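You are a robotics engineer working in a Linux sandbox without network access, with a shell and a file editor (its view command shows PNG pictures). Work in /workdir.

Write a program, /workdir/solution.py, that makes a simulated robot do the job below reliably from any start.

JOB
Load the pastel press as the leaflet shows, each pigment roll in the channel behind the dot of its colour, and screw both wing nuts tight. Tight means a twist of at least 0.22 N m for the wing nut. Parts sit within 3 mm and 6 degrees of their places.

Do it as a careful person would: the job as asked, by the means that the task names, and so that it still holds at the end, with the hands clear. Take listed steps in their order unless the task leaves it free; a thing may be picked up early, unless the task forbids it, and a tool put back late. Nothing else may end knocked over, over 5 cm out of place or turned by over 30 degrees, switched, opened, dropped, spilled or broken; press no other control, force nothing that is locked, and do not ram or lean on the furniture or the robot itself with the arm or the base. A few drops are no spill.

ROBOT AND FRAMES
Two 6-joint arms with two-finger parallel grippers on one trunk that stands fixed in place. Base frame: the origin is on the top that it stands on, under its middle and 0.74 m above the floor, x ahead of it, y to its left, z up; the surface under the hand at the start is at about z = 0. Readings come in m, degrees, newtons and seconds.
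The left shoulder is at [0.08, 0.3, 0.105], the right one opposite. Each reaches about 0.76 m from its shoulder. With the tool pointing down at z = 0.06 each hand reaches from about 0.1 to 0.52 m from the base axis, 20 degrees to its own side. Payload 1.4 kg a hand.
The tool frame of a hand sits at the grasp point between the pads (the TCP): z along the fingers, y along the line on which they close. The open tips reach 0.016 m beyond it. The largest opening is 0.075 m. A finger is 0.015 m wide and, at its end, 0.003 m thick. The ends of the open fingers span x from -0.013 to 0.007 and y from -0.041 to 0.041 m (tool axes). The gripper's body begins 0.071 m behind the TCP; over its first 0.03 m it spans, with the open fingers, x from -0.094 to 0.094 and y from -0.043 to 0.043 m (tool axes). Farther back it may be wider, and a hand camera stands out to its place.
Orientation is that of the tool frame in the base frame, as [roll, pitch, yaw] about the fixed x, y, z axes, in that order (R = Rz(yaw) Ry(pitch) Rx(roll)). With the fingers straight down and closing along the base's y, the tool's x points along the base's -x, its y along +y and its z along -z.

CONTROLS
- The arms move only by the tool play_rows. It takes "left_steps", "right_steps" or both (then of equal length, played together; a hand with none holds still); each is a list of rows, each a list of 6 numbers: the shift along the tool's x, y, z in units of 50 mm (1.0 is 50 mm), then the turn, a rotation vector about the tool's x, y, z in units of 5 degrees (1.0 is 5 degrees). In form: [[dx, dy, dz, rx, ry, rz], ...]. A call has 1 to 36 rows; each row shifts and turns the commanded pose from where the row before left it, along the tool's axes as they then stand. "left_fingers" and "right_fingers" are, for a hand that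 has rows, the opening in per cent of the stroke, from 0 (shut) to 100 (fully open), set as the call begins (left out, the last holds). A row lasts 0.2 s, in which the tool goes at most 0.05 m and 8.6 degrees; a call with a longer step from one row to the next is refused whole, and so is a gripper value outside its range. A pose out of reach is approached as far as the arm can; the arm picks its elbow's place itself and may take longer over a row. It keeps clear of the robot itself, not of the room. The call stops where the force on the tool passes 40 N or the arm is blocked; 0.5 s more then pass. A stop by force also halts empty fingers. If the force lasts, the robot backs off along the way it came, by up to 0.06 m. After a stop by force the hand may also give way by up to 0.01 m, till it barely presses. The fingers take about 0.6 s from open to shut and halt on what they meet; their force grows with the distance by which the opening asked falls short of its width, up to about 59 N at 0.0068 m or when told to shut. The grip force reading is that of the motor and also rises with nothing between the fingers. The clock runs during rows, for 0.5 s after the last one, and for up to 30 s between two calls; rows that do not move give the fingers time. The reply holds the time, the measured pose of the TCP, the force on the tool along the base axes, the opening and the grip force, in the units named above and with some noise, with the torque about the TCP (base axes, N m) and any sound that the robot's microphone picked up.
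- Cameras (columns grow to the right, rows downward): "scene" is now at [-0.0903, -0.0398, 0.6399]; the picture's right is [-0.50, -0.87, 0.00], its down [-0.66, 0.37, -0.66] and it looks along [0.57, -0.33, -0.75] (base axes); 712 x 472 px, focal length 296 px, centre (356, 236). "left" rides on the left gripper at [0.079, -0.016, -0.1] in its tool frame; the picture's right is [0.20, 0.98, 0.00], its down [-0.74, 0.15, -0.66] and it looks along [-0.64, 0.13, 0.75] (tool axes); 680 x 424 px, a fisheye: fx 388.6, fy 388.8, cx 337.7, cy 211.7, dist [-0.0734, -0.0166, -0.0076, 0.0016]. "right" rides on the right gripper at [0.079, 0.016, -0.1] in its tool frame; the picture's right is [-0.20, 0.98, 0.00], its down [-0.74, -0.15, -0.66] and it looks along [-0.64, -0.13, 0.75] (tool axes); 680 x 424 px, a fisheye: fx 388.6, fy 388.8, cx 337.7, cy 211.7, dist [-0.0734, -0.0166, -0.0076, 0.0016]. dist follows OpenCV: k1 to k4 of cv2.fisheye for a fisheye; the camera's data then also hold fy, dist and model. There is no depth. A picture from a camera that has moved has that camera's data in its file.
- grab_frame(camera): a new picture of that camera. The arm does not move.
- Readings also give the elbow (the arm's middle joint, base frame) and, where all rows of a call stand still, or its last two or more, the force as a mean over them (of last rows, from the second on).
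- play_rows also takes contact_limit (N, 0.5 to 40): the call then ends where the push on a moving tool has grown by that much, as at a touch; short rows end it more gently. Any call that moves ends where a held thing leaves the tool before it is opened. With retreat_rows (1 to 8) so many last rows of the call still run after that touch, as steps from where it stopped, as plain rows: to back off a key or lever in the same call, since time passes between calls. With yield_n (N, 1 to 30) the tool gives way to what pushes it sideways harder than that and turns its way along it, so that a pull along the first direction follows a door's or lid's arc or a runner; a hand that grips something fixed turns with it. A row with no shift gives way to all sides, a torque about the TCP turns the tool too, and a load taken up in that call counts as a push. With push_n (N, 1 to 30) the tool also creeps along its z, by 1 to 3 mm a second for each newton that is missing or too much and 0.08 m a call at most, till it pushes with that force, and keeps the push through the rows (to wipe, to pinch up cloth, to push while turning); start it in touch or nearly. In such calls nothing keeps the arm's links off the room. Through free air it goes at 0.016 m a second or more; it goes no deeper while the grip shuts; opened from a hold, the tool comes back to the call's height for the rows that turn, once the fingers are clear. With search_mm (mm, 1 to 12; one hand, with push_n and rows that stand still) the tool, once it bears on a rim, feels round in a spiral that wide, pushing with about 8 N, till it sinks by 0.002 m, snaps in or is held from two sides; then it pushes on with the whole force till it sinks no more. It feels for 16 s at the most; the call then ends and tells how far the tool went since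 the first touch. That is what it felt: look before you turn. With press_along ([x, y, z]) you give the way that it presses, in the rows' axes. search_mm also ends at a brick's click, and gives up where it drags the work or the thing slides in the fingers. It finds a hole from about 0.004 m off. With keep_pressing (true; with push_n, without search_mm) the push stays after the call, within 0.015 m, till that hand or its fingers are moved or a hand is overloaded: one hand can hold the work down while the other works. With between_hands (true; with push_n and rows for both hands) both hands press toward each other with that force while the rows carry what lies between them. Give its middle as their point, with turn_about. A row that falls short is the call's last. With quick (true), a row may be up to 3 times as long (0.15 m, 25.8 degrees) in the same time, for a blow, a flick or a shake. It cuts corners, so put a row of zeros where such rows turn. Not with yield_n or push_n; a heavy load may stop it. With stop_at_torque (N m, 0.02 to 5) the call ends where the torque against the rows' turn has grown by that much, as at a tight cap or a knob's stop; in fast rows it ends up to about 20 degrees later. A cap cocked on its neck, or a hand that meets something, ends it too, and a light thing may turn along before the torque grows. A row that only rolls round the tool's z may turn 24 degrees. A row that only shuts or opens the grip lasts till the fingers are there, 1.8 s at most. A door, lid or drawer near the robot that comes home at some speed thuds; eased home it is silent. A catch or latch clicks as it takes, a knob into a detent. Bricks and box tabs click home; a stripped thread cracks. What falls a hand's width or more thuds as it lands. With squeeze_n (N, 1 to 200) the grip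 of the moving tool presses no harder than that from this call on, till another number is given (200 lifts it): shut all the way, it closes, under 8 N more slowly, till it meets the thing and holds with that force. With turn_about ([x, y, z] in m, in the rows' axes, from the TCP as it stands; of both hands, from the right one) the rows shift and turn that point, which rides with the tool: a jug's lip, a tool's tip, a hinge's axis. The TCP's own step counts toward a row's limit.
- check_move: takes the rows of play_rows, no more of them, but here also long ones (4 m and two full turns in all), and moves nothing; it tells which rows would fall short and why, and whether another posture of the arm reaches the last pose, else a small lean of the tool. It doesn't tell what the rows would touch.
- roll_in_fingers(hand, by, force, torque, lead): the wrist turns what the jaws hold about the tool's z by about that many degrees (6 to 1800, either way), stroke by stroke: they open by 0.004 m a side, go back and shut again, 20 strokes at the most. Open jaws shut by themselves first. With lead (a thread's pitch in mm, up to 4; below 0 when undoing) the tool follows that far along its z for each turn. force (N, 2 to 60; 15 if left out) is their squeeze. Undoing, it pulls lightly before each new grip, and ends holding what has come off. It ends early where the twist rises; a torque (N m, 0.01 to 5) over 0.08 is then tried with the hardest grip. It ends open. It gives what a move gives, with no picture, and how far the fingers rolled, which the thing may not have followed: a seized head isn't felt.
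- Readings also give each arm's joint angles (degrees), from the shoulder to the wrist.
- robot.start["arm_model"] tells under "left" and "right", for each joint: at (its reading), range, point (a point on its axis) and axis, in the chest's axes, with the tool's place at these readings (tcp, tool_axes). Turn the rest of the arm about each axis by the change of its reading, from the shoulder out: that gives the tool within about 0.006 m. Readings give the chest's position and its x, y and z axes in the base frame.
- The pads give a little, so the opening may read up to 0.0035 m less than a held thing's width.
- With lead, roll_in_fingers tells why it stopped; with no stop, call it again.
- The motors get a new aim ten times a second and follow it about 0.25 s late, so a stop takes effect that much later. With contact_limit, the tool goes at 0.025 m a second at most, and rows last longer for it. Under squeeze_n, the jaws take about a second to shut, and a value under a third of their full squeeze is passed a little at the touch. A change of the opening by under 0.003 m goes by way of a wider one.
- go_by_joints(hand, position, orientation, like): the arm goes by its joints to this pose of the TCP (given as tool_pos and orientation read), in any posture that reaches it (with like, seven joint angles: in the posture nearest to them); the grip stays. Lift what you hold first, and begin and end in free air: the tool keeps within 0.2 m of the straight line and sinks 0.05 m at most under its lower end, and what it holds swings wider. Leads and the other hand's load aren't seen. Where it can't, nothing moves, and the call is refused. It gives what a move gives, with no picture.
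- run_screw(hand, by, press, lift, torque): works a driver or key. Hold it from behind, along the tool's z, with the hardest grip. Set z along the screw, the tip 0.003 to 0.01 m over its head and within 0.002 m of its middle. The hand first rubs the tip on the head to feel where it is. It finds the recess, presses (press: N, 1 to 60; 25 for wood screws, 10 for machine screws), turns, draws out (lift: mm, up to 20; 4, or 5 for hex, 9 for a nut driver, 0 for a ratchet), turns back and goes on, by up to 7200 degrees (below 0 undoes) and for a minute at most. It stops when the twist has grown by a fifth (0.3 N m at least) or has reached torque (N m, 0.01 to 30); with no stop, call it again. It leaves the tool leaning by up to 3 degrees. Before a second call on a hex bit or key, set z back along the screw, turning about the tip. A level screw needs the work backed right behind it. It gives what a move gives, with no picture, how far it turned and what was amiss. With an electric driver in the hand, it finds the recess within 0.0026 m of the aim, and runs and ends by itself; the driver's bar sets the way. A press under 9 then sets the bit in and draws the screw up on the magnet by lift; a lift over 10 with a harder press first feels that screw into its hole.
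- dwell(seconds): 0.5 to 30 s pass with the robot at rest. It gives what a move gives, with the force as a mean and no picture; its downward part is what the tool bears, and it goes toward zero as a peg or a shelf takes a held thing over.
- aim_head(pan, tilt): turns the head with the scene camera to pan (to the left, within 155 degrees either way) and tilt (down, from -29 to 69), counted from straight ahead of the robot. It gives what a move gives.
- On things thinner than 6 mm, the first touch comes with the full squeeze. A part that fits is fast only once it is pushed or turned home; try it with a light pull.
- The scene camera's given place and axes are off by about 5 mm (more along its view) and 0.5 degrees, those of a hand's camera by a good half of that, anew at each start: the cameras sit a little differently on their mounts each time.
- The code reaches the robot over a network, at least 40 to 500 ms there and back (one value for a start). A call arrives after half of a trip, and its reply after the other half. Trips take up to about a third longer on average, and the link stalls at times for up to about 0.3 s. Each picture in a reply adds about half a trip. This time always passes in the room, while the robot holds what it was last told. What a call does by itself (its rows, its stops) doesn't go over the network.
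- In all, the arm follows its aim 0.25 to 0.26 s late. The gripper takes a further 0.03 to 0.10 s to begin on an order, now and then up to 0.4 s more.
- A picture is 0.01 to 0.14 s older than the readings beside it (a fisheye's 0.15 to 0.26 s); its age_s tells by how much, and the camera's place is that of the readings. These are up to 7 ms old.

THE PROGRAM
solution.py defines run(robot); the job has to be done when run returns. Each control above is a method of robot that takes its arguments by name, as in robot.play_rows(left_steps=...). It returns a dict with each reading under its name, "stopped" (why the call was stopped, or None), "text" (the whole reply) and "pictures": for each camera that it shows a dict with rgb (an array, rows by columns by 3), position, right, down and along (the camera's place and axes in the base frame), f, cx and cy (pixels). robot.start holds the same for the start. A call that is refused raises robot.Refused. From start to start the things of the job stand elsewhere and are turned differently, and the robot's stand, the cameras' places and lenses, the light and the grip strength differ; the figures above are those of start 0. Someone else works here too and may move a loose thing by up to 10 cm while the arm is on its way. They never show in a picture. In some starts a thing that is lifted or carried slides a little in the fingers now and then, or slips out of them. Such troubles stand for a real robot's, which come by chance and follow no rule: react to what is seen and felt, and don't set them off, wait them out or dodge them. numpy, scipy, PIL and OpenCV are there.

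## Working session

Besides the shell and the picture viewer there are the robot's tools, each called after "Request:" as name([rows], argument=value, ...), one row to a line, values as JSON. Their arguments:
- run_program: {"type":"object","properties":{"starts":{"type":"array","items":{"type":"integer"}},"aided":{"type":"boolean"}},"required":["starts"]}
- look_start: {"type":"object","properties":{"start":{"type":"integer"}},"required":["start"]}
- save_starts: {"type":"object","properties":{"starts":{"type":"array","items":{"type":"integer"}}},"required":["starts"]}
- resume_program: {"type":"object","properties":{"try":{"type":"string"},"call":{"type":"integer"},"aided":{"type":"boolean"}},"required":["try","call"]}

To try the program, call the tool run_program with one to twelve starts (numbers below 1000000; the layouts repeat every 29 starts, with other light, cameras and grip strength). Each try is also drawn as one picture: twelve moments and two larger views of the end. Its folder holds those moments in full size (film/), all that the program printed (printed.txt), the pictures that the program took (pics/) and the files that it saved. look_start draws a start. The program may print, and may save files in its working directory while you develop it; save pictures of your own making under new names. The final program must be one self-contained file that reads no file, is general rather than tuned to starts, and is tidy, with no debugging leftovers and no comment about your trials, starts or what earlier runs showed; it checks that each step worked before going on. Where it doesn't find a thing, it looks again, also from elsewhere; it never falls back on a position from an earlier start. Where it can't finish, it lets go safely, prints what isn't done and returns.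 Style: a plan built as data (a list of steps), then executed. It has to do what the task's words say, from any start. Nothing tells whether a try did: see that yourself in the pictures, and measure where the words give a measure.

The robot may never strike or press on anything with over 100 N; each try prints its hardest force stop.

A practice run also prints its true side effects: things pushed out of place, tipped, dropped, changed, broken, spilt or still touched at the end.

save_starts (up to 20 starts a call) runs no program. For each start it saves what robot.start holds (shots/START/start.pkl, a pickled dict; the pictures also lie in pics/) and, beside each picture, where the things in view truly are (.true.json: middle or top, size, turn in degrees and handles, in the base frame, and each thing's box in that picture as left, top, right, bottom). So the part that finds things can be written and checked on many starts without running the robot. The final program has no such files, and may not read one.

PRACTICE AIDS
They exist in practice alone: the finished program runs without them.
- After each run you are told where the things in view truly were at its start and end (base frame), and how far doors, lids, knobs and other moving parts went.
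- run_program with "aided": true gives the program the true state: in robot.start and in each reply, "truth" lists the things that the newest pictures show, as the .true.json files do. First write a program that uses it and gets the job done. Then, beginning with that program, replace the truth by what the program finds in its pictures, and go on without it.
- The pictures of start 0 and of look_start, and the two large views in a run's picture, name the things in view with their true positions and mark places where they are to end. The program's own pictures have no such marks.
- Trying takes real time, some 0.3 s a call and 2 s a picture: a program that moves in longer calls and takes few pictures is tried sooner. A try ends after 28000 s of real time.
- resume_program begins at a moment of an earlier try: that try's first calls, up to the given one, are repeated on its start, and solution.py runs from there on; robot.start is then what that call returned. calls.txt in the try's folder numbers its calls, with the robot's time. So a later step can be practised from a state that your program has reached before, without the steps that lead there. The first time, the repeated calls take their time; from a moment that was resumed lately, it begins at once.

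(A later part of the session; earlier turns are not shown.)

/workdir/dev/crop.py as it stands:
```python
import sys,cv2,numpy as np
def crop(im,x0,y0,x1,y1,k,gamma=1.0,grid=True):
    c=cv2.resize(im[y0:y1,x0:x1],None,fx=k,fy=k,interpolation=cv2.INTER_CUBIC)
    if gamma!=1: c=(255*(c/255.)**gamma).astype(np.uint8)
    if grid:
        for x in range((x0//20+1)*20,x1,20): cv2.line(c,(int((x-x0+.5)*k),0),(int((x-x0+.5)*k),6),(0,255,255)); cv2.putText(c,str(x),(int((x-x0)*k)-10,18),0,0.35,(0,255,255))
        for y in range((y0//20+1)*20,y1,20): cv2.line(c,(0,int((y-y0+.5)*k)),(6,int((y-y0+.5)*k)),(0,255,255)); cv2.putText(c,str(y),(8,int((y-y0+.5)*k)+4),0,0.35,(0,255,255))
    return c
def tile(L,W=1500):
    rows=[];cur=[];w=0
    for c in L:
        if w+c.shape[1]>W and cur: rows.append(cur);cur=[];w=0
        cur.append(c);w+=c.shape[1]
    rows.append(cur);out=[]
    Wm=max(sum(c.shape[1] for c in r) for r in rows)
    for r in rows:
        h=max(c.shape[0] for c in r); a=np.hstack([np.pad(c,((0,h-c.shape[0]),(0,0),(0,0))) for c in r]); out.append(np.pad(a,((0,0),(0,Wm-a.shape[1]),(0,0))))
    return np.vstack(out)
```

```bash
cd /workdir; cat src/50_hand.py src/60_job.py
```

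```text
# ---------------------------------------------------------------------------------------- hand

def read_tool(reply, side):
    roll, pitch, yaw = np.array(reply[side + "_orientation"]) * DEG
    return pose(about_z(yaw) @ about_y(pitch) @ about_x(roll), reply[side + "_tool_pos"])


class Hand:
    """One arm with its gripper and camera, moved to true poses despite friction and misreadings."""

    FRICTION = np.array([0.27, 0.78, 0.55, 0.55, 0.5, 0.38]) * DEG   # a moving joint trails by this
    SCATTER = np.array([0.07, 0.09, 0.13, 0.11, 0.11, 0.11]) * DEG   # and stops this far off
    STIFFNESS = np.array([80.0, 80, 80, 10, 10, 10])                # N m a radian
    LEAST_ELBOW = 30 * DEG

    def __init__(self, robot, side, room, press):
        self.robot, self.side, self.room, self.reply = robot, side, room, robot.start
        self.arm = Arm(robot.start, side)
        self.aim = read_tool(robot.start, side)
        mount = inverse(self.aim) @ View(robot.start["pictures"][side]).read_pose
        self.calibration = Calibration(self.arm, mount, press, self.arm.solve(self.aim)[0])
        self.held = np.zeros((0, 4))
        self.load, self.load_point, self.doubt = 0.0, np.zeros(3), np.zeros((7, 7))
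        self.doubt[:6, :6] = spread([2] * 3, [0.4] * 3)

    def tool(self):
        return self.calibration.tool()

    def joints(self):
        return self.calibration.q + self.calibration.error(self.calibration.q, self.calibration.way)

    def opening(self):
        return self.reply[self.side + "_opening"]

    def force(self):
        return np.array(self.reply[self.side + "_force"])

    def torque(self):
        return np.array(self.reply[self.side + "_ft_torque"])

    def bearing(self, point):
        """The direction from the arm's foot to a point."""
        return np.arctan2(point[1] - self.arm.foot[1], point[0] - self.arm.foot[0])

    def look(self):
        view = View(self.robot.grab_frame(camera=self.side)["pictures"][self.side])
        view.pose = self.calibration.camera()
        view.hidden = fingers_mask(view, self.tool(), self.opening())
        return view

    # What the arm can reach, and by which way.

    def body(self, q, opening=None):
        opening = self.opening() if opening is None else opening
        return arm_balls(self.arm, q, np.vstack([hand_balls(self.side, round(opening / MM)), self.held]))

    def reach(self, target):
        """The true joint angles for a pose, or None if the arm cannot take it."""
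        q, short = self.arm.solve(target)
        read = q - self.calibration.error(q, np.zeros(6))
        return q if short == 0 and self.arm.room(read) > 0 and min(q[2], read[2]) > self.LEAST_ELBOW else None

    def gap(self, target, opening=None, ignore=()):
        """The room round the arm at a pose; far below zero if it is out of reach."""
        q = self.reach(target)
        return -1.0 if q is None else self.room.gap(self.body(q, opening), ignore)

    def lifted(self, q, height):
        """The same joint angles with the shoulder raised till the tool is at that height."""
        q = q.copy()
        while self.arm.tool(q)[2, 3] < height and q[1] > -45 * DEG:
            q[1] -= 1.5 * DEG
        return q

    @staticmethod
    def joint_line(start, end):
        rows = max(np.linalg.norm((end - start)[:3]) / (3.5 * DEG), np.linalg.norm((end - start)[3:]) / (6 * DEG), 1e-3)
        return [end + (start - end) * left / rows for left in [*np.arange(rows - 1, 0.5, -1), min(0.35, rows / 3), 0]]

    def spare(self, path, margin, opening=None):
        """The least room along a path beyond the margin, which shrinks to what its two ends have."""
        bodies = [self.body(q, opening) for q in path]
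        gaps = np.array([self.room.gaps(body) for body in bodies])
        needed = np.full(gaps.shape, margin)
        for end in (0, -1):
            away = np.linalg.norm((bodies - bodies[end])[..., :3], axis=2)
            needed = np.minimum(needed, gaps[end] + 0.15 * away - 1.5 * MM)
        return (gaps - needed).min()

    def route(self, goal, margin, opening=None):
        start = self.joints()
        level, options = max(self.arm.tool(q)[2, 3] for q in (start, goal)), []
        for height in (0, *(level + lift for lift in (0, 0.025, 0.05, 0.09, 0.14, 0.2))):
            corners = [start, self.lifted(start, height), self.lifted(goal, height), goal]
            path = [start] + [q for a, b in zip(corners, corners[1:]) if np.any(a != b) for q in self.joint_line(a, b)]
            options.append((self.spare(path, margin, opening), path))
            if options[-1][0] >= 0:
                break
        spare, path = max(options, key=lambda option: option[0])
        if spare < -0.6 * margin:
            raise Trouble("there is no clear way for the arm")
        return path

    # Moving.

    def _take(self, reply):
        self.reply = reply
        self.calibration.follow(self.arm.solve(read_tool(reply, self.side))[0])
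        if reply["stopped"]:
            self.aim = read_tool(reply, self.side)
            self.doubt[:6, :6] += spread([8] * 3, [1.5] * 3)
            raise Trouble(f"the arm stopped ({reply['stopped']})")

    def _play(self, commands, opening=None, **options):
        """Send commanded joint angles, one set a row."""
        if opening is not None:
            options[self.side + "_fingers"] = float(np.clip(100 * opening / OPEN, 0, 100))
        rows = []
        for q in commands:
            start, end = self.aim, self.arm.tool(q)
            way = untwist(inverse(start) @ end)
            parts = int(max(np.linalg.norm(way[:3]) / (45 * MM), np.linalg.norm(way[3:]) / (8 * DEG))) + 1
            for part in range(1, parts + 1):
                aim = between(start, end, part / parts)
                step, self.aim = untwist(inverse(self.aim) @ aim), aim
                rows.append([float(x) for x in np.concatenate([step[:3] / (50 * MM), step[3:] / (5 * DEG)])])
        for first in range(0, len(rows), 36):
            self._take(self.robot.play_rows(**{self.side + "_steps": rows[first:first + 36]}, **options))

    def _command(self, q, way):
        """The joint readings that go with true angles, and the command that bears the load there."""
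        goal = q - self.calibration.error(q - self.calibration.error(q, way), way)
        return goal, goal - self.load * self.sag(goal)

    def run(self, path, free=True, **options):
        """Go through true joint angles, leading each joint by its friction, then ease off."""
        before = self.calibration.q
        last, way, push, commands = self.joints(), self.calibration.way, np.zeros(6), []
        for q in path:
            way = np.clip(way + (q - last) / (0.15 * DEG), -1, 1)
            push = np.clip(push + (q - last) / (0.03 * DEG), -1, 1)
            goal, rest = self._command(q, way)
            commands.append(rest + push * self.FRICTION)
            last = q
        self._play(commands + [commands[-1]] * 2 + [rest + 0.2 * push * self.FRICTION], **options)
        if free:
            self._learn(goal, np.abs(push) > 0.9, np.linalg.norm(self.calibration.q - before))

    def sag(self, q):
        """How far the joints give under each kilogram of load."""
        tool, places, axes = self.arm.chain(q)
        return (np.cross(apply(tool, self.load_point) - places, -9.81 * UP) * axes).sum(1) / self.STIFFNESS

    def _learn(self, goal, moved, distance):
        """Correct the tracked command and the load by where the joints that moved came to rest."""
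        tool, places, axes = self.arm.chain(goal)
        self.doubt[:6, :6] += spread([0.05 + 0.5 * distance] * 3, [0.01 + 0.05 * distance] * 3)
        slopes = np.vstack([np.cross(axes, tool[:3, 3] - places).T, axes.T])
        slopes = np.column_stack([np.linalg.inv(slopes), self.sag(goal)])[moved]
        noise = np.diag((1.3 * self.SCATTER[moved]) ** 2)
        gain = self.doubt @ slopes.T @ np.linalg.inv(slopes @ self.doubt @ slopes.T + noise)
        change = gain @ (self.calibration.q - goal)[moved]
        self.doubt -= gain @ slopes @ self.doubt
        self.aim = pose(rotation(change[3:6]) @ self.aim[:3, :3], self.aim[:3, 3] + change[:3])
        self.load += change[6]

    def go(self, target, opening=None, margin=20 * MM):
        """Travel to a pose through free air."""
        goal = self.reach(target)
        if goal is None:
            raise Trouble("a pose is out of reach")
        self.run(self.route(goal, margin, opening), opening=opening)

    def straight(self, start, target, step, turn=5 * DEG):
        """True joint angles along a straight line of the tool, slowing towards its end."""
        way = untwist(inverse(start) @ target)
        rows = max(np.linalg.norm(way[:3]) / step, np.linalg.norm(way[3:]) / turn, 1e-3)
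        left = [*np.arange(rows - 1, 0.5, -1), min(0.35, rows / 3), 0]
        return [self.arm.solve(between(start, target, 1 - x / rows))[0] for x in left]

    def move(self, target, step=12 * MM, turn=5 * DEG, **options):
        self.run(self.straight(self.tool(), target, step, turn), **options)

    def miss(self, target, point=(0, 0, 0), weights=1.0):
        """How far a point in the tool's axes is from where it belongs, and how far the tool is turned."""
        tool = self.tool()
        return weights * np.concatenate([apply(target, point) - apply(tool, point),
                                         rotation_vector(target[:3, :3] @ tool[:3, :3].T)])

    def arrive(self, target, tolerance=0.6 * MM, point=(0, 0, 0)):
        """Shiver the joints out of their friction, then nudge as few of them as will do."""
        goal, rest = self._command(self.arm.solve(target)[0], np.zeros(6))
        swings = [(-1) ** k * (self.FRICTION + 0.4 * DEG * (1 - k / 5)) * (1, 1, -1, 1, 1, 1) for k in range(10)]
        self._play([rest + swing for swing in swings for _ in range(2)] + [rest])
        self._learn(goal, np.ones(6, bool), 0.0)
        weights = np.array([1, 1, 0.5, 0.03, 0.03, 0.03])
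        for _ in range(3):
            miss = self.miss(target, point, weights)
            if np.linalg.norm(miss) < tolerance:
                return
            tool, places, axes = self.arm.chain(self.joints())
            slopes = weights[:, None] * np.vstack([np.cross(axes, apply(tool, point) - places).T, axes.T])
            options = []
            for subset in range(1, 64):
                chosen = slopes * [subset >> j & 1 for j in range(6)]
                nudge = np.linalg.lstsq(chosen, miss, rcond=None)[0]
                options.append((np.sum((chosen @ nudge - miss) ** 2) + np.sum((chosen * self.SCATTER) ** 2), subset, nudge))
            self.run([self.joints() + min(options)[2]])

    def grip(self, opening, rows=1, squeeze=200):
        self._play([self.arm.solve(self.aim)[0]] * rows, opening, squeeze_n=squeeze)

    def carry(self, spheres, mass, centre):
        """Take note of what the fingers hold, given in the tool's axes."""
        self.held, self.load, self.load_point = spheres, mass, centre
        self.doubt[6], self.doubt[:, 6] = 0, 0
        self.doubt[6, 6] = (0.3 * mass) ** 2

    def unload(self):
        self.carry(np.zeros((0, 4)), 0.0, np.zeros(3))


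# ----------------------------------------------------------------------------------- the bench

def leaning(hand, point, heading, least=0, opening=OPEN, margin=12 * MM):
    """The most upright pose of the tool at a point that the arm can take, if there is any."""
    for lean in np.arange(least, 70, 3) * DEG:
        target = pose(pointing(heading, lean), point)
        if hand.gap(target, opening) > margin:
            return target


class Job:
    """The robot, its working hand, and what is known of the things on the table."""

    def __init__(self, robot):
        self.robot, self.room, self.hand = robot, Room(), None
        self.board_seen = self.leaflet = None

    def press(self):
        return self.hand.calibration.press()

    def head_view(self, pan, tilt):
        reply = self.robot.aim_head(pan=float(pan / DEG), tilt=float(tilt / DEG))
        view = View(self.robot.grab_frame(camera="scene")["pictures"]["scene"])
        for side in ("left", "right"):
            arm = Arm(self.robot.start, side)
            hide_balls(view, arm_balls(arm, arm.solve(read_tool(reply, side))[0], hand_balls(side, 75)))
        return view

    def furnish(self):
        """Enter the board, the press, the tray and the leaflet in the room."""
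        press = self.press()
        boxes = {"board": ((-380, -150, 0), (380, 150, 10)), "cleats": ((-111, -67.5, 0), (111, 55.5, 18)),
                 "bed": ((-95, -52, 0), (95, 40, BED_TOP / MM)), "tray": ((TRAY[0], TRAY[2], 0), (TRAY[1], TRAY[3], 21))}
        for name, corners in boxes.items():
            self.room.put(name, press, *corners)
        for end in (-1, 1):
            self.room.put(("stud", end), press @ shift(end * STUD_X), (-4, -4, 0), (4, 4, STUD_TOP / MM))
        if self.leaflet is not None:
            self.room.put("sheet", press @ self.leaflet @ pose(about_x(SHEET_SLANT)), (-210, 0, -6), (210, SHEET_HEIGHT, 0))
            self.room.put("stand", press @ self.leaflet, (-210, 0, 0), (210, 193, 4))

    def fix(self, view):
        """Improve the calibration with what the view shows of the press; tells whether it showed."""
        calibration = self.hand.calibration
        doubt = calibration.press_doubt()
        draws, tries = (9000, 8) if np.trace(doubt[:3, :3]) > (10 * MM) ** 2 else (300, 2)
        fit = search_edges(view, press_outline, self.press(), 2 * doubt, draws, tries)
        if fit.share < 0.6 or fit.count < 40:
            return False
        calibration.see_press(inverse(view.pose) @ fit.place, fit.noise())
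        view.pose = calibration.camera()
        self.furnish()
        return True


def find_press(job):
    for pan in (-15, 10, -45, 40):
        fit = find_board(job.head_view(pan * DEG, 50 * DEG))
        if fit.share > 0.55 and fit.count > 120:
            job.board_seen = fit.place
            side = "left" if fit.place[1, 3] > 0 else "right"
            job.hand = Hand(job.robot, side, job.room, flat_pose(*fit.place[:2, 3], yaw_of(fit.place)))
            return job.furnish()
    raise Trouble("the work board does not show")


def perch(job, swing):
    """Lift the hand above everything and swing the arm towards the robot's middle."""
    hand, options = job.hand, []
    start, goal = hand.joints(), np.array([-swing if hand.side == "left" else swing, -18, 74, 82, 90, 0]) * DEG
    for dodge in np.array([0, -15, 15, -25, 25]) * DEG:
        low, high = np.append(start[0] + dodge, start[1:]), np.append(start[0] + dodge, goal[1:])
        path = [start] + hand.joint_line(start, low) + hand.joint_line(low, high) + hand.joint_line(high, goal)
        options.append((min(hand.spare(path, 30 * MM), 0) - abs(dodge) / (3 * DEG) * MM, dodge, path))
    hand.run(max(options)[2])


def see_leaflet(job, pan):
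    """Search the head camera's picture for the leaflet; tells whether it showed beyond doubt."""
    view = job.head_view(pan, 52 * DEG)
    fit = find_leaflet(view)
    DEV(job, view, "leaflet", [(leaflet_outline, fit.place)], fit=fit)
    if fit.share < 0.85 or fit.count < 80:
        return False
    job.leaflet = inverse(job.board_seen) @ fit.place
    job.furnish()
    return True


def locate_leaflet(job):
    see_leaflet(job, -35 * DEG)
    for swing, pan in ((35, -35), (0, -15), (35, -60), (0, 30)):
        perch(job, swing)
        if see_leaflet(job, pan * DEG):
            return
    if job.leaflet is None:
        raise Trouble("the leaflet does not show")


def sweep_gap(job):
    """The room between the leaflet and the upper arm as it reaches over the board's far end."""
    hand = job.hand
    bearings = [hand.bearing(apply(job.press(), (-0.2, y, 0))) for y in np.linspace(-0.15, 0.15, 5)]
    links = [hand.body(np.append(bearing, np.array([68, 35, 20, 90, 0]) * DEG))[:9] for bearing in bearings]
    return job.room.gap(np.vstack(links), [name for name in job.room.boxes if name != "sheet"])


def make_way(job):
    """Where the arm would brush the leaflet, slide its near end back; its middle moves under 4 cm."""
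    hand, middle = job.hand, np.array([0, 0.0965, 0])
    first, sheet = apply(job.leaflet, middle), job.press() @ job.leaflet
    DEV(job, None, "sweep", gap=sweep_gap(job))
    if sweep_gap(job) > 12 * MM:
        return
    back, near = yaw_of(sheet) + np.pi / 2, np.sign(apply(inverse(sheet), (*hand.arm.foot, 0))[0])
    options = []
    for x, lean, roll in grid((170, 140, 110), (15, 30), (-90, 90)):
        R = pointing(back, lean * DEG, roll * DEG)
        touch = pose(R, apply(sheet, on_leaflet(near * x, 65)[0] * MM) - R @ (0, 0, 0.016))
        line = [shift(*about_z(back) @ (depth * MM, 0, 0)) @ touch for depth in (-35, 18, 30, 41, 51)]
        room = min(hand.gap(line[0], 0), *(hand.gap(target, 0, ["sheet", "stand"]) for target in line))
        options.append((min(room, 22 * MM) + x * 1e-5, len(options), line))
    room, _, line = max(options)
    DEV(job, None, "push", options=[round(o[0] / MM) for o in options])
    if room < 5 * MM:
        raise Trouble("the leaflet is in the arm's way and out of its reach")
    hand.go(line[0], 0, 35 * MM)
    for target in line[1:]:
        hand.move(target, 5 * MM, free=False)
        view = job.head_view(np.arctan2(sheet[1, 3], sheet[0, 3]), 52 * DEG)
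        fit = search_edges(view, leaflet_outline, job.board_seen @ job.leaflet, spread([10, 15, 1], [0.3, 0.3, 3]))
        job.leaflet = inverse(job.board_seen) @ fit.place
        job.furnish()
        DEV(job, view, "pushed", [(leaflet_outline, fit.place)], fit=fit, gap=sweep_gap(job), moved=np.linalg.norm(apply(job.leaflet, middle) - first), F=hand.force())
        if sweep_gap(job) > 12 * MM or np.linalg.norm(apply(job.leaflet, middle) - first) > 29 * MM:
            break
    hand.move(line[0], free=False)
    perch(job, 35)
    see_leaflet(job, -35 * DEG)


def calibrate(job):
    """Look at the press from several sides, and at the hand's own fingers."""
    hand, views, fixed = job.hand, [], 0
    calibration = hand.calibration
    stations = [(0, 5, 0.05, 0.14), (-45, 15, 0.04, 0.13), (40, 15, 0.04, 0.13), (-20, 30, 0.02, 0.125), (0, 0, 0.09, 0.12),
                (20, 25, 0.05, 0.15), (-30, 5, 0.07, 0.13), (0, 20, 0.07, 0.16), (15, 5, 0.07, 0.13)]
    for turn, lean, back, height in stations:
        centre = job.press()[:3, 3]
        heading = hand.bearing(centre) + turn * DEG
        target = leaning(hand, centre + about_z(heading) @ (-back, 0, height), heading, lean)
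        if target is None or fixed >= 5:
            continue
        hand.go(target, OPEN, 25 * MM if fixed else 45 * MM)
        views.append(hand.look())
        fixed += job.fix(views[-1])
        DEV(job, views[-1], "cal", [(press_outline, job.press())], fixed=fixed)
        if len(views) == 3:
            blend = View(job.robot.start["pictures"][hand.side])
            blend.channels, blend.pose = np.mean([view.channels for view in views], 0), calibration.mount
            fit = search_edges(blend, fingers_outline(OPEN), np.eye(4), spread([3] * 3, [0.25] * 3))
            if fit.share > 0.5:
                calibration.see_fingers(inverse(calibration.mount) @ fit.place, fit.noise())
    if fixed < 4:
        raise Trouble("the hand's camera does not make out the press")
```

```bash
cd /workdir; cat dev/lab.py dev/dv.py dev/dbg.py dev/plotlay.py
```

```text
"""dev harness: call counting, logging, checkpoints"""
import dv
from dv import *
import time,re
RUN=os.path.basename(os.getcwd()); START=int(re.search(r'start(\d+)',RUN).group(1)) if 'start' in RUN else -1
LOG=open('log.txt','a',buffering=1) if START>=0 else sys.stdout
def log(*a): print(*a,file=LOG)
class Spy:
    def __init__(s,robot,n=0): s.r=robot; s.n=n; s.start=robot.start; s.Refused=robot.Refused; s.truth={}; s.note(robot.start)
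    def note(s,r):
        for t in r.get('truth') or []: s.truth.setdefault(t['name'],[])
        names={t['name'] for t in r.get('truth') or []}
        for n in names: s.truth[n]=[t for t in r['truth'] if t['name']==n]
    def __getattr__(s,k):
        if k.startswith('__') or k=='r': raise AttributeError(k)
        f=getattr(s.r,k)
        def g(**kw):
            s.n+=1; r=f(**kw); s.note(r)
            if r.get('stopped'): log('   STOP',s.n,r['stopped'])
            for l in r.get('text','').split('\n'):
                if k!='grab_frame' and l and not re.match(r'(time_s|left|right|chest|head)',l): log('   text',s.n,l)
            return r
        return g
    def __getstate__(s): return {}
def save(name,robot,*things):
    os.makedirs('/workdir/ck',exist_ok=True); pickle.dump((robot.n,robot.truth,things),open(f'/workdir/ck/{START}_{name}.pkl','wb')); log('CHECKPOINT',name,robot.n); print('ck',name,robot.n)
def restore(name,robot):
    n,truth,things=pickle.load(open(f'/workdir/ck/{START}_{name}.pkl','rb')); spy=Spy(robot,n); spy.truth={**truth,**spy.truth}
    for t in things:
        if hasattr(t,'robot'): t.robot=spy
    return (spy,*things)
def shot(robot,view,items,tag=''):
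    os.makedirs('dbg',exist_ok=True); cv2.imwrite(f'dbg/{robot.n:04d}{tag}.jpg',draw(view,items,k=2,full=True,gamma=.8,text=f'{robot.n} {tag}'))
def keep(robot,view,**kw):
    os.makedirs('views',exist_ok=True); d={k:v for k,v in view.__dict__.items() if k not in('channels','edge_distances')}; pickle.dump((d,kw),open(f'views/{robot.n:04d}.pkl','wb'))
def load_view(f):
    d,kw=pickle.load(open(f,'rb')); v=View(dict(rgb=d['rgb'],right=[1,0,0],down=[0,1,0],along=[0,0,1],position=[0,0,0],f=1,cx=0,cy=0)); v.__dict__.update(d); return v,kw
def true_place(t,dz): return flat_pose(*t['centre'][:2],t['yaw']*DEG,t['centre'][2]-dz)
def _dev(job,view,tag,items=(),**kw):
    r=job.robot; f=kw.get('fit')
    log(r.n,tag,*([f'share {f.share:.2f} n {f.count} score {f.score:.0f}'] if f else []),{k:v for k,v in kw.items() if k!='fit'} or '')
    if view is not None:
        shot(r,view,items,tag); keep(r,view,tag=tag,truth=r.truth,press=job.press() if job.hand else None,leaflet=job.leaflet,items=[p for _,p in items])
dv.DEV=_dev
def status(hand,T,tag=''):
    log(tag,hand.robot.n,'miss',hand.miss(T,(0,0,0),np.r_[[1/MM]*3,[1/DEG]*3]),'F',hand.force(),hand.torque(),'load',round(hand.load,3),'open',hand.opening())
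def truth_place(job,name,k=0,t=None):
    """true place (underside origin) in the calibrated frame"""
    T=job.robot.truth; b=T['press work board'][0]; B=flat_pose(*b['centre'][:2],b['yaw']*DEG)
    t=t or (T[name][k] if name in T else [t for t in truth_of(START%29) if t['name']==name][k])
    return job.press()@inverse(B)@true_place(t,t['size'][2]/2)
def block(v,place,h): v.blocks.append((place,np.array([-.0845,-.0305,-.0015]),np.array([.0845,.0305,h+.0015])))
def find(job,shape,T,D,tag='',draws=1500,v=None):
    v=v or job.hand.look(); f=search_edges(v,shape,T,D,draws); _dev(job,v,tag,[(shape,f.place)],fit=f,moved=six(inverse(T)@f.place).round(1)); return f.place
"""dev helpers"""
import sys,glob,pickle,json,os
sys.path.insert(0,'/workdir/dev')
from crop import crop,tile
def source(): return ''.join(open(f).read() for f in sorted(glob.glob('/workdir/src/*.py')))
exec(compile(source(),'/workdir/dev/_all.py','exec'))
open('/workdir/dev/_all.py','w').write(source())
def DEV(*a,**k): pass
np.set_printoptions(suppress=True,linewidth=200,precision=2)
def draw(view,items,k=2,margin=15,gamma=.7,full=False,text=None):
    im=cv2.resize((255*(view.rgb[...,::-1]/255.)**gamma).astype(np.uint8),None,fx=k,fy=k,interpolation=cv2.INTER_CUBIC); A=[]
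    for (shape,place),col in zip(items,[(255,0,255),(0,255,0),(0,128,255),(255,255,0)]*5):
        _,uv,_,_=seen_edges(view,shape,place); A.append(uv)
        for u in uv: cv2.circle(im,tuple(((u+.5)*k).astype(int)),1,col,-1)
    uv=np.vstack(A) if A else []
    if not full and len(uv):
        lo=(np.clip(uv.min(0)-margin,0,[view.width,view.height])*k).astype(int); hi=(np.clip(uv.max(0)+margin,0,[view.width,view.height])*k).astype(int)
        im=im[lo[1]:hi[1],lo[0]:hi[0]].copy()
    if text: cv2.putText(im,text,(3,13),0,0.45,(0,255,255),1)
    return im
def start_of(s): return pickle.load(open(f'/workdir/shots/{s}/start.pkl','rb'))
def truth_of(s):
    T={}
    for c in ['scene','left','right']:
        for t in json.load(open(f'/workdir/shots/{s}/pics/000_{c}.true.json'))['things']: T[(t['name'],tuple(t['centre']))]=t
    return list(T.values())
def six(T): u=untwist(T); return np.r_[u[:3]/MM,u[3:]/DEG]
import sys,glob,cv2,numpy as np
sys.path.insert(0,'/workdir/dev')
from crop import tile
# dbg.py glob scale [x0 y0 x1 y1 in original px]
fs=sum([sorted(glob.glob(g)) for g in sys.argv[1].split(',')],[]); k=float(sys.argv[2]); L=[]
for f in fs:
    im=cv2.imread(f); s=im.shape[1]/680
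    if len(sys.argv)>3: x0,y0,x1,y1=[int(float(a)*s) for a in sys.argv[3:7]]; im=im[y0:y1,x0:x1]
    im=cv2.resize(im,None,fx=k/s,fy=k/s,interpolation=cv2.INTER_AREA if k<s else cv2.INTER_CUBIC); cv2.putText(im,f.split('start')[-1].replace('/dbg','').replace('/pics','')[:-4],(3,im.shape[0]-5),0,.45,(0,255,255),1); L.append(im)
cv2.imwrite('/workdir/v/a.png',tile(L,1900))
from dv import *
ims=[]
for s in range(29):
    T=truth_of(s); b=[t for t in T if t['name']=='press work board']
    b=b[0] if b else dict(centre=[.45,-.257,.011],yaw=135,size=[.76,.3,.02],name='press work board')
    foot=np.array([.06,-.3 if abs(b['yaw'])<160 else .3])
    im=np.full((380,380,3),255,np.uint8); k=380
    def px(p): return (int(190-(p[1]-foot[1]*.66)*k),int(370-p[0]*k))
    for r in (.5,.6,.7): cv2.circle(im,px(foot),int(r*k),(200,200,200),1)
    cv2.circle(im,px(foot),15,(0,0,0),2)
    line=f'{s:2d}'
    for t in [b]+sorted(T,key=lambda t:t['name']):
        P=flat_pose(*t['centre'][:2],t['yaw']*DEG); a,c=np.array(t['size'][:2])/2
        col={'lowe':(0,160,0),'stee':(160,0,160),'leaf':(0,140,255),'red ':(0,0,255),'blue':(255,0,0),'yell':(0,200,200)}.get(t['name'][:4],(80,80,80))
        cv2.polylines(im,[np.array([px(p) for p in apply(P,[(-a,-c,0),(a,-c,0),(a,c,0),(-a,c,0)])])],True,col,2 if 'mould' in t['name'] else 1,cv2.LINE_AA)
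        if 'mould' in t['name']:
            d=np.array(t['centre'][:2])-foot; az=np.arctan2(d[1],d[0])
            line+=f" | {t['name'][:5]} r={np.linalg.norm(d):.3f} az={az/DEG:5.0f} rel={wrap(t['yaw']*DEG-az,np.pi)/DEG:4.0f} tilt={t['tilt']:2d} z={t['foot_top_z']}"
    print(line); cv2.putText(im,str(s),(5,20),0,.7,(0,0,0),2); ims.append(im)
cv2.imwrite('/workdir/v/a.png',tile(ims[:15],1900)); cv2.imwrite('/workdir/v/b.png',tile(ims[15:],1900))
```

```bash
cd /workdir; for s in 120 121 131 138 135 129 142 133 119 125; do echo == $s; cat runs/021_start$s/log.txt | cut -c1-200 | grep -v survey; done; ls runs/021_start138 runs/021_start138/*/
```

```text
== 120
4 leaflet share 0.94 n 109 score 101 
7 leaflet share 0.95 n 95 score 90 
7 sweep {'gap': -0.03905094602219271}
7 push {'options': [24, -998, 23, -999, 20, -999, -998, -998, -999, -999, -999, -999]}
11 pushed share 0.80 n 50 score 40 {'gap': -0.04457638535697926, 'moved': np.float64(0.0040911958120326535), 'F': array([ 0.9,  0. , -0.1])}
14 pushed share 0.82 n 51 score 42 {'gap': -0.03638186444727732, 'moved': np.float64(0.009779574948568329), 'F': array([-0.1,  0.9, -0.2])}
17 pushed share 0.85 n 48 score 40 {'gap': -0.025777135053598754, 'moved': np.float64(0.016496633205677638), 'F': array([0.6, 0.6, 0.7])}
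20 pushed share 0.82 n 41 score 33 {'gap': -0.01684947220869323, 'moved': np.float64(0.022191238096807384), 'F': array([1.3, 0.4, 1. ])}
24 leaflet share 0.98 n 89 score 86 
26 cal {'fixed': 1}
28 cal {'fixed': 2}
30 cal {'fixed': 3}
32 cal {'fixed': 4}
34 cal {'fixed': 5}
CHECKPOINT cal 34
== 121
4 leaflet share 0.97 n 107 score 102 
7 leaflet share 0.96 n 99 score 93 
7 sweep {'gap': -0.03993522848080861}
7 push {'options': [24, -998, 19, -999, 10, -999, 17, -998, 10, -999, 3, -999]}
11 pushed share 0.88 n 49 score 43 {'gap': -0.04022515308711744, 'moved': np.float64(0.0018520356605350723), 'F': array([-0.7,  0.5, -0.2])}
14 pushed share 0.88 n 49 score 43 {'gap': -0.04025778672349766, 'moved': np.float64(0.007185552126791643), 'F': array([-1.7, -0.4,  0.5])}
17 pushed share 0.92 n 51 score 47 {'gap': -0.044509657813476655, 'moved': np.float64(0.012512340196419844), 'F': array([0.7, 1.2, 0. ])}
20 pushed share 0.95 n 54 score 51 {'gap': -0.03563916425210231, 'moved': np.float64(0.0183759811513435), 'F': array([ 0.2,  0.9, -0.2])}
24 leaflet share 0.97 n 81 score 77 
26 cal {'fixed': 1}
28 cal {'fixed': 2}
30 cal {'fixed': 3}
32 cal {'fixed': 4}
34 cal {'fixed': 5}
CHECKPOINT cal 34
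== 131
4 leaflet share 0.97 n 99 score 95 
7 leaflet share 0.97 n 88 score 83 
7 sweep {'gap': -0.04274329213385415}
7 push {'options': [24, -998, 23, -999, 18, -999, 22, -998, 16, -999, 10, -999]}
11 pushed share 0.91 n 53 score 48 {'gap': -0.04270156914927831, 'moved': np.float64(0.0027172528470912755), 'F': array([1.1, 1. , 0. ])}
14 pushed share 0.90 n 53 score 47 {'gap': -0.03981461096350078, 'moved': np.float64(0.01053029954107968), 'F': array([ 0. , -0.6,  0.3])}
17 pushed share 0.95 n 52 score 49 {'gap': -0.029703979485905373, 'moved': np.float64(0.016968278338634547), 'F': array([-0.2, -0.2, -0.4])}
20 pushed share 0.97 n 50 score 49 {'gap': -0.021429626021073598, 'moved': np.float64(0.022236183306330624), 'F': array([ 0.5, -0.4,  0.4])}
24 leaflet share 0.96 n 65 score 62 
26 cal {'fixed': 1}
28 cal {'fixed': 2}
30 cal {'fixed': 3}
32 cal {'fixed': 4}
34 cal {'fixed': 5}
CHECKPOINT cal 34
skip -35 0.25
== 138
4 leaflet share 0.95 n 97 score 91 
   STOP 5 stopped in row 9 (right hand): the arm was blocked; the commanded pose is now the measured one
   text 5 the right forearm leant on something, up to 16 N
   text 5 stops so far: 1
   text 5 stopped in row 9 (right hand): the arm was blocked; the commanded pose is now the measured one
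== 135
4 leaflet share 0.73 n 180 score 128 
7 leaflet share 0.73 n 180 score 129 
10 leaflet share 0.71 n 180 score 126 
13 leaflet share 0.73 n 180 score 129 
16 leaflet share 0.66 n 180 score 114 
== 129
4 leaflet share 0.99 n 89 score 87 
7 leaflet share 0.96 n 75 score 72 
10 leaflet share 0.67 n 79 score 47 
13 leaflet share 0.97 n 83 score 80 
13 sweep {'gap': -0.020711328634541074}
13 push {'options': [24, -998, 23, -999, 23, -999, 24, -998, 23, -999, 23, -999]}
17 pushed share 0.65 n 64 score 36 {'gap': 0.016235004710698116, 'moved': np.float64(0.05062269065729202), 'F': array([1.7, 2.3, 2.4])}
21 leaflet share 0.96 n 68 score 65 
23 cal {'fixed': 1}
25 cal {'fixed': 2}
27 cal {'fixed': 3}
29 cal {'fixed': 4}
31 cal {'fixed': 5}
CHECKPOINT cal 31
== 142
4 leaflet share 0.99 n 106 score 104 
7 leaflet share 0.98 n 57 score 56 
10 leaflet share 0.96 n 61 score 59 
13 leaflet share 0.51 n 122 score 61 
16 leaflet share 0.46 n 127 score 57 
16 sweep {'gap': -0.0053441503996637454}
16 push {'options': [12, -998, 11, -999, 10, -999, 16, -998, 14, -999, 12, -999]}
20 pushed share 0.99 n 40 score 39 {'gap': 0.012209343751977707, 'moved': np.float64(0.012379634050123418), 'F': array([3.7, 3.6, 4.6])}
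24 leaflet share 0.63 n 94 score 57 
26 cal {'fixed': 1}
28 cal {'fixed': 2}
30 cal {'fixed': 3}
32 cal {'fixed': 4}
34 cal {'fixed': 5}
CHECKPOINT cal 34
== 133
4 leaflet share 0.97 n 97 score 93 
7 leaflet share 0.96 n 90 score 86 
7 sweep {'gap': -0.043121803010439434}
7 push {'options': [24, -998, 23, -999, 23, -999, 24, -998, 23, -999, 23, -999]}
11 pushed share 0.81 n 39 score 31 {'gap': -0.021388229611985627, 'moved': np.float64(0.015385303076475402), 'F': array([-0.1,  0.3,  0.8])}
14 pushed share 0.76 n 36 score 27 {'gap': -0.010900313430447374, 'moved': np.float64(0.0223859666341889), 'F': array([1.4, 0.9, 0.7])}
17 pushed share 0.86 n 27 score 23 {'gap': 0.0009142395110910903, 'moved': np.float64(0.02929734108103659), 'F': array([-0.3,  1.1,  1.9])}
21 leaflet share 0.89 n 59 score 53 
23 cal {'fixed': 1}
25 cal {'fixed': 2}
27 cal {'fixed': 3}
29 cal {'fixed': 4}
31 cal {'fixed': 5}
CHECKPOINT cal 31
== 119
4 leaflet share 0.96 n 108 score 102 
7 leaflet share 0.96 n 77 score 73 
10 leaflet share 0.95 n 83 score 76 
10 sweep {'gap': -0.01837815222809051}
10 push {'options': [24, -998, 23, -999, 23, -999, 24, -998, 23, -999, 23, -999]}
14 pushed share 0.98 n 73 score 70 {'gap': 0.005991204554838737, 'moved': np.float64(0.02052669767249068), 'F': array([0.6, 1.2, 1.7])}
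17 pushed share 0.99 n 73 score 72 {'gap': 0.01695082520795256, 'moved': np.float64(0.028014232591084764), 'F': array([0.1, 0. , 1.7])}
21 leaflet share 0.98 n 61 score 59 
23 cal {'fixed': 1}
25 cal {'fixed': 2}
27 cal {'fixed': 3}
29 cal {'fixed': 4}
31 cal {'fixed': 5}
CHECKPOINT cal 31
== 125
4 leaflet share 0.97 n 149 score 144 
7 leaflet share 0.97 n 149 score 144 
7 sweep {'gap': 0.40892040771469756}
9 cal {'fixed': 1}
11 cal {'fixed': 2}
13 cal {'fixed': 3}
15 cal {'fixed': 4}
17 cal {'fixed': 5}
CHECKPOINT cal 17
runs/021_start138:
calls.txt
dbg
film
film.png
log.txt
pics
printed.txt
solution.py
views

runs/021_start138/dbg/:
0004leaflet.jpg

runs/021_start138/film/:
00_0s.png
01_0s.png
02_2s.png
03_2s.png
04_2s.png
05_2s.png
06_5s.png
07_5s.png
08_5s.png
09_5s.png
10_9s.png
11_9s.png

runs/021_start138/pics/:
000_left.json
000_left.png
000_right.json
000_right.png
000_scene.json
000_scene.png
002_scene.json
002_scene.png
004_scene.json
004_scene.png

runs/021_start138/views/:
0004.pkl
```

```bash
cd /workdir/dev; python plotlay.py
```

```text
 0 | lower r=0.736 az=   -5 rel= -47 tilt=10 z=[0.0, 0.032] | steel r=0.586 az=  -20 rel= -89 tilt= 0 z=[0.01, 0.03]
 1 | lower r=0.675 az=   -8 rel= -83 tilt= 0 z=[0.01, 0.028] | steel r=0.584 az=  -22 rel=  17 tilt= 0 z=[0.01, 0.03]
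 2 | lower r=0.719 az=   -4 rel= -73 tilt= 7 z=[0.0, 0.035] | steel r=0.560 az=   11 rel=  -4 tilt= 6 z=[0.0, 0.039]
 3 | lower r=0.674 az=   -9 rel= -10 tilt= 0 z=[0.01, 0.028] | steel r=0.667 az=  -25 rel=   9 tilt= 0 z=[0.01, 0.03]
 4 | lower r=0.594 az=  -15 rel=  64 tilt= 0 z=[0.01, 0.028] | steel r=0.556 az=   12 rel=   3 tilt= 6 z=[0.0, 0.038]
 5 | lower r=0.715 az=   -6 rel= -51 tilt= 0 z=[0.01, 0.028] | steel r=0.574 az=  -20 rel=  45 tilt= 0 z=[0.01, 0.03]
 6 | lower r=0.724 az=  -12 rel= -71 tilt= 0 z=[0.01, 0.028] | steel r=0.539 az=  -24 rel=   3 tilt= 0 z=[0.01, 0.03]
 7 | lower r=0.508 az=   14 rel= -81 tilt= 0 z=[0.01, 0.028] | steel r=0.646 az=  -22 rel=  22 tilt= 0 z=[0.01, 0.03]
 8 | lower r=0.532 az=   11 rel= -52 tilt= 0 z=[0.01, 0.028] | steel r=0.557 az=  -15 rel= -30 tilt= 0 z=[0.01, 0.03]
 9 | lower r=0.630 az=   -4 rel=  37 tilt= 6 z=[0.0, 0.033] | steel r=0.747 az=  -22 rel=  -9 tilt= 0 z=[0.01, 0.03]
10 | lower r=0.698 az=  -13 rel= -69 tilt= 0 z=[0.01, 0.028] | steel r=0.619 az=  -31 rel= -63 tilt= 0 z=[0.01, 0.03]
11 | lower r=0.687 az=   -4 rel= -20 tilt= 7 z=[0.0, 0.033] | steel r=0.768 az=  -16 rel= -39 tilt= 0 z=[0.01, 0.03]
12 | lower r=0.707 az=  -18 rel=  26 tilt= 0 z=[0.01, 0.028] | steel r=0.356 az=  -20 rel= -15 tilt= 0 z=[0.01, 0.03]
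13 | lower r=0.616 az=  -18 rel= -50 tilt= 0 z=[0.01, 0.028] | steel r=0.745 az=  -25 rel=  77 tilt= 0 z=[0.01, 0.03]
14 | lower r=0.723 az=   -9 rel=  86 tilt= 0 z=[0.01, 0.028] | steel r=0.533 az=    7 rel= -50 tilt= 0 z=[0.01, 0.03]
15 | lower r=0.709 az=   -9 rel=  83 tilt= 0 z=[0.01, 0.028] | steel r=0.631 az=  -29 rel=  77 tilt= 0 z=[0.01, 0.03]
16 | lower r=0.759 az=  -12 rel=  84 tilt= 0 z=[0.01, 0.028] | steel r=0.677 az=  -23 rel= -59 tilt= 0 z=[0.01, 0.03]
17 | lower r=0.525 az=   15 rel= -14 tilt= 0 z=[0.01, 0.028] | steel r=0.706 az=   -6 rel= -13 tilt= 0 z=[0.01, 0.03]
18 | lower r=0.730 az=   -7 rel=  11 tilt= 0 z=[0.01, 0.028] | steel r=0.643 az=  -24 rel=  68 tilt= 0 z=[0.01, 0.03]
19 | lower r=0.666 az=   -6 rel= -39 tilt= 0 z=[0.01, 0.028] | steel r=0.719 az=  -27 rel=  40 tilt= 0 z=[0.01, 0.03]
20 | lower r=0.741 az=  -15 rel= -57 tilt= 0 z=[0.01, 0.028] | steel r=0.511 az=  -19 rel=  63 tilt= 0 z=[0.01, 0.03]
21 | lower r=0.679 az=   -7 rel= -53 tilt= 0 z=[0.01, 0.028] | steel r=0.548 az=   10 rel= -75 tilt= 0 z=[0.01, 0.03]
22 | lower r=0.565 az=    9 rel= -49 tilt= 0 z=[0.01, 0.028] | steel r=0.564 az=  -23 rel= -18 tilt= 0 z=[0.01, 0.03]
23 | lower r=0.689 az=   -1 rel= -10 tilt= 6 z=[0.0, 0.033] | steel r=0.489 az=  -16 rel=  29 tilt= 0 z=[0.01, 0.03]
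24 | lower r=0.644 az=   -9 rel=  -3 tilt= 0 z=[0.01, 0.028] | steel r=0.738 az=  -20 rel=  31 tilt= 0 z=[0.01, 0.03]
25 | lower r=0.699 az=   -8 rel=   9 tilt= 0 z=[0.01, 0.028] | steel r=0.711 az=  -24 rel=  59 tilt= 0 z=[0.01, 0.03]
26 | lower r=0.715 az=  -14 rel= -82 tilt= 0 z=[0.01, 0.028] | steel r=0.633 az=  -28 rel= -46 tilt= 0 z=[0.01, 0.03]
27 | lower r=0.634 az=  -22 rel=  32 tilt= 0 z=[0.01, 0.028] | steel r=0.583 az=    4 rel= -48 tilt= 0 z=[0.01, 0.03]
28 | lower r=0.648 az=  -11 rel=  -2 tilt= 0 z=[0.01, 0.028] | steel r=0.705 az=  -26 rel=  35 tilt= 0 z=[0.01, 0.03]
```

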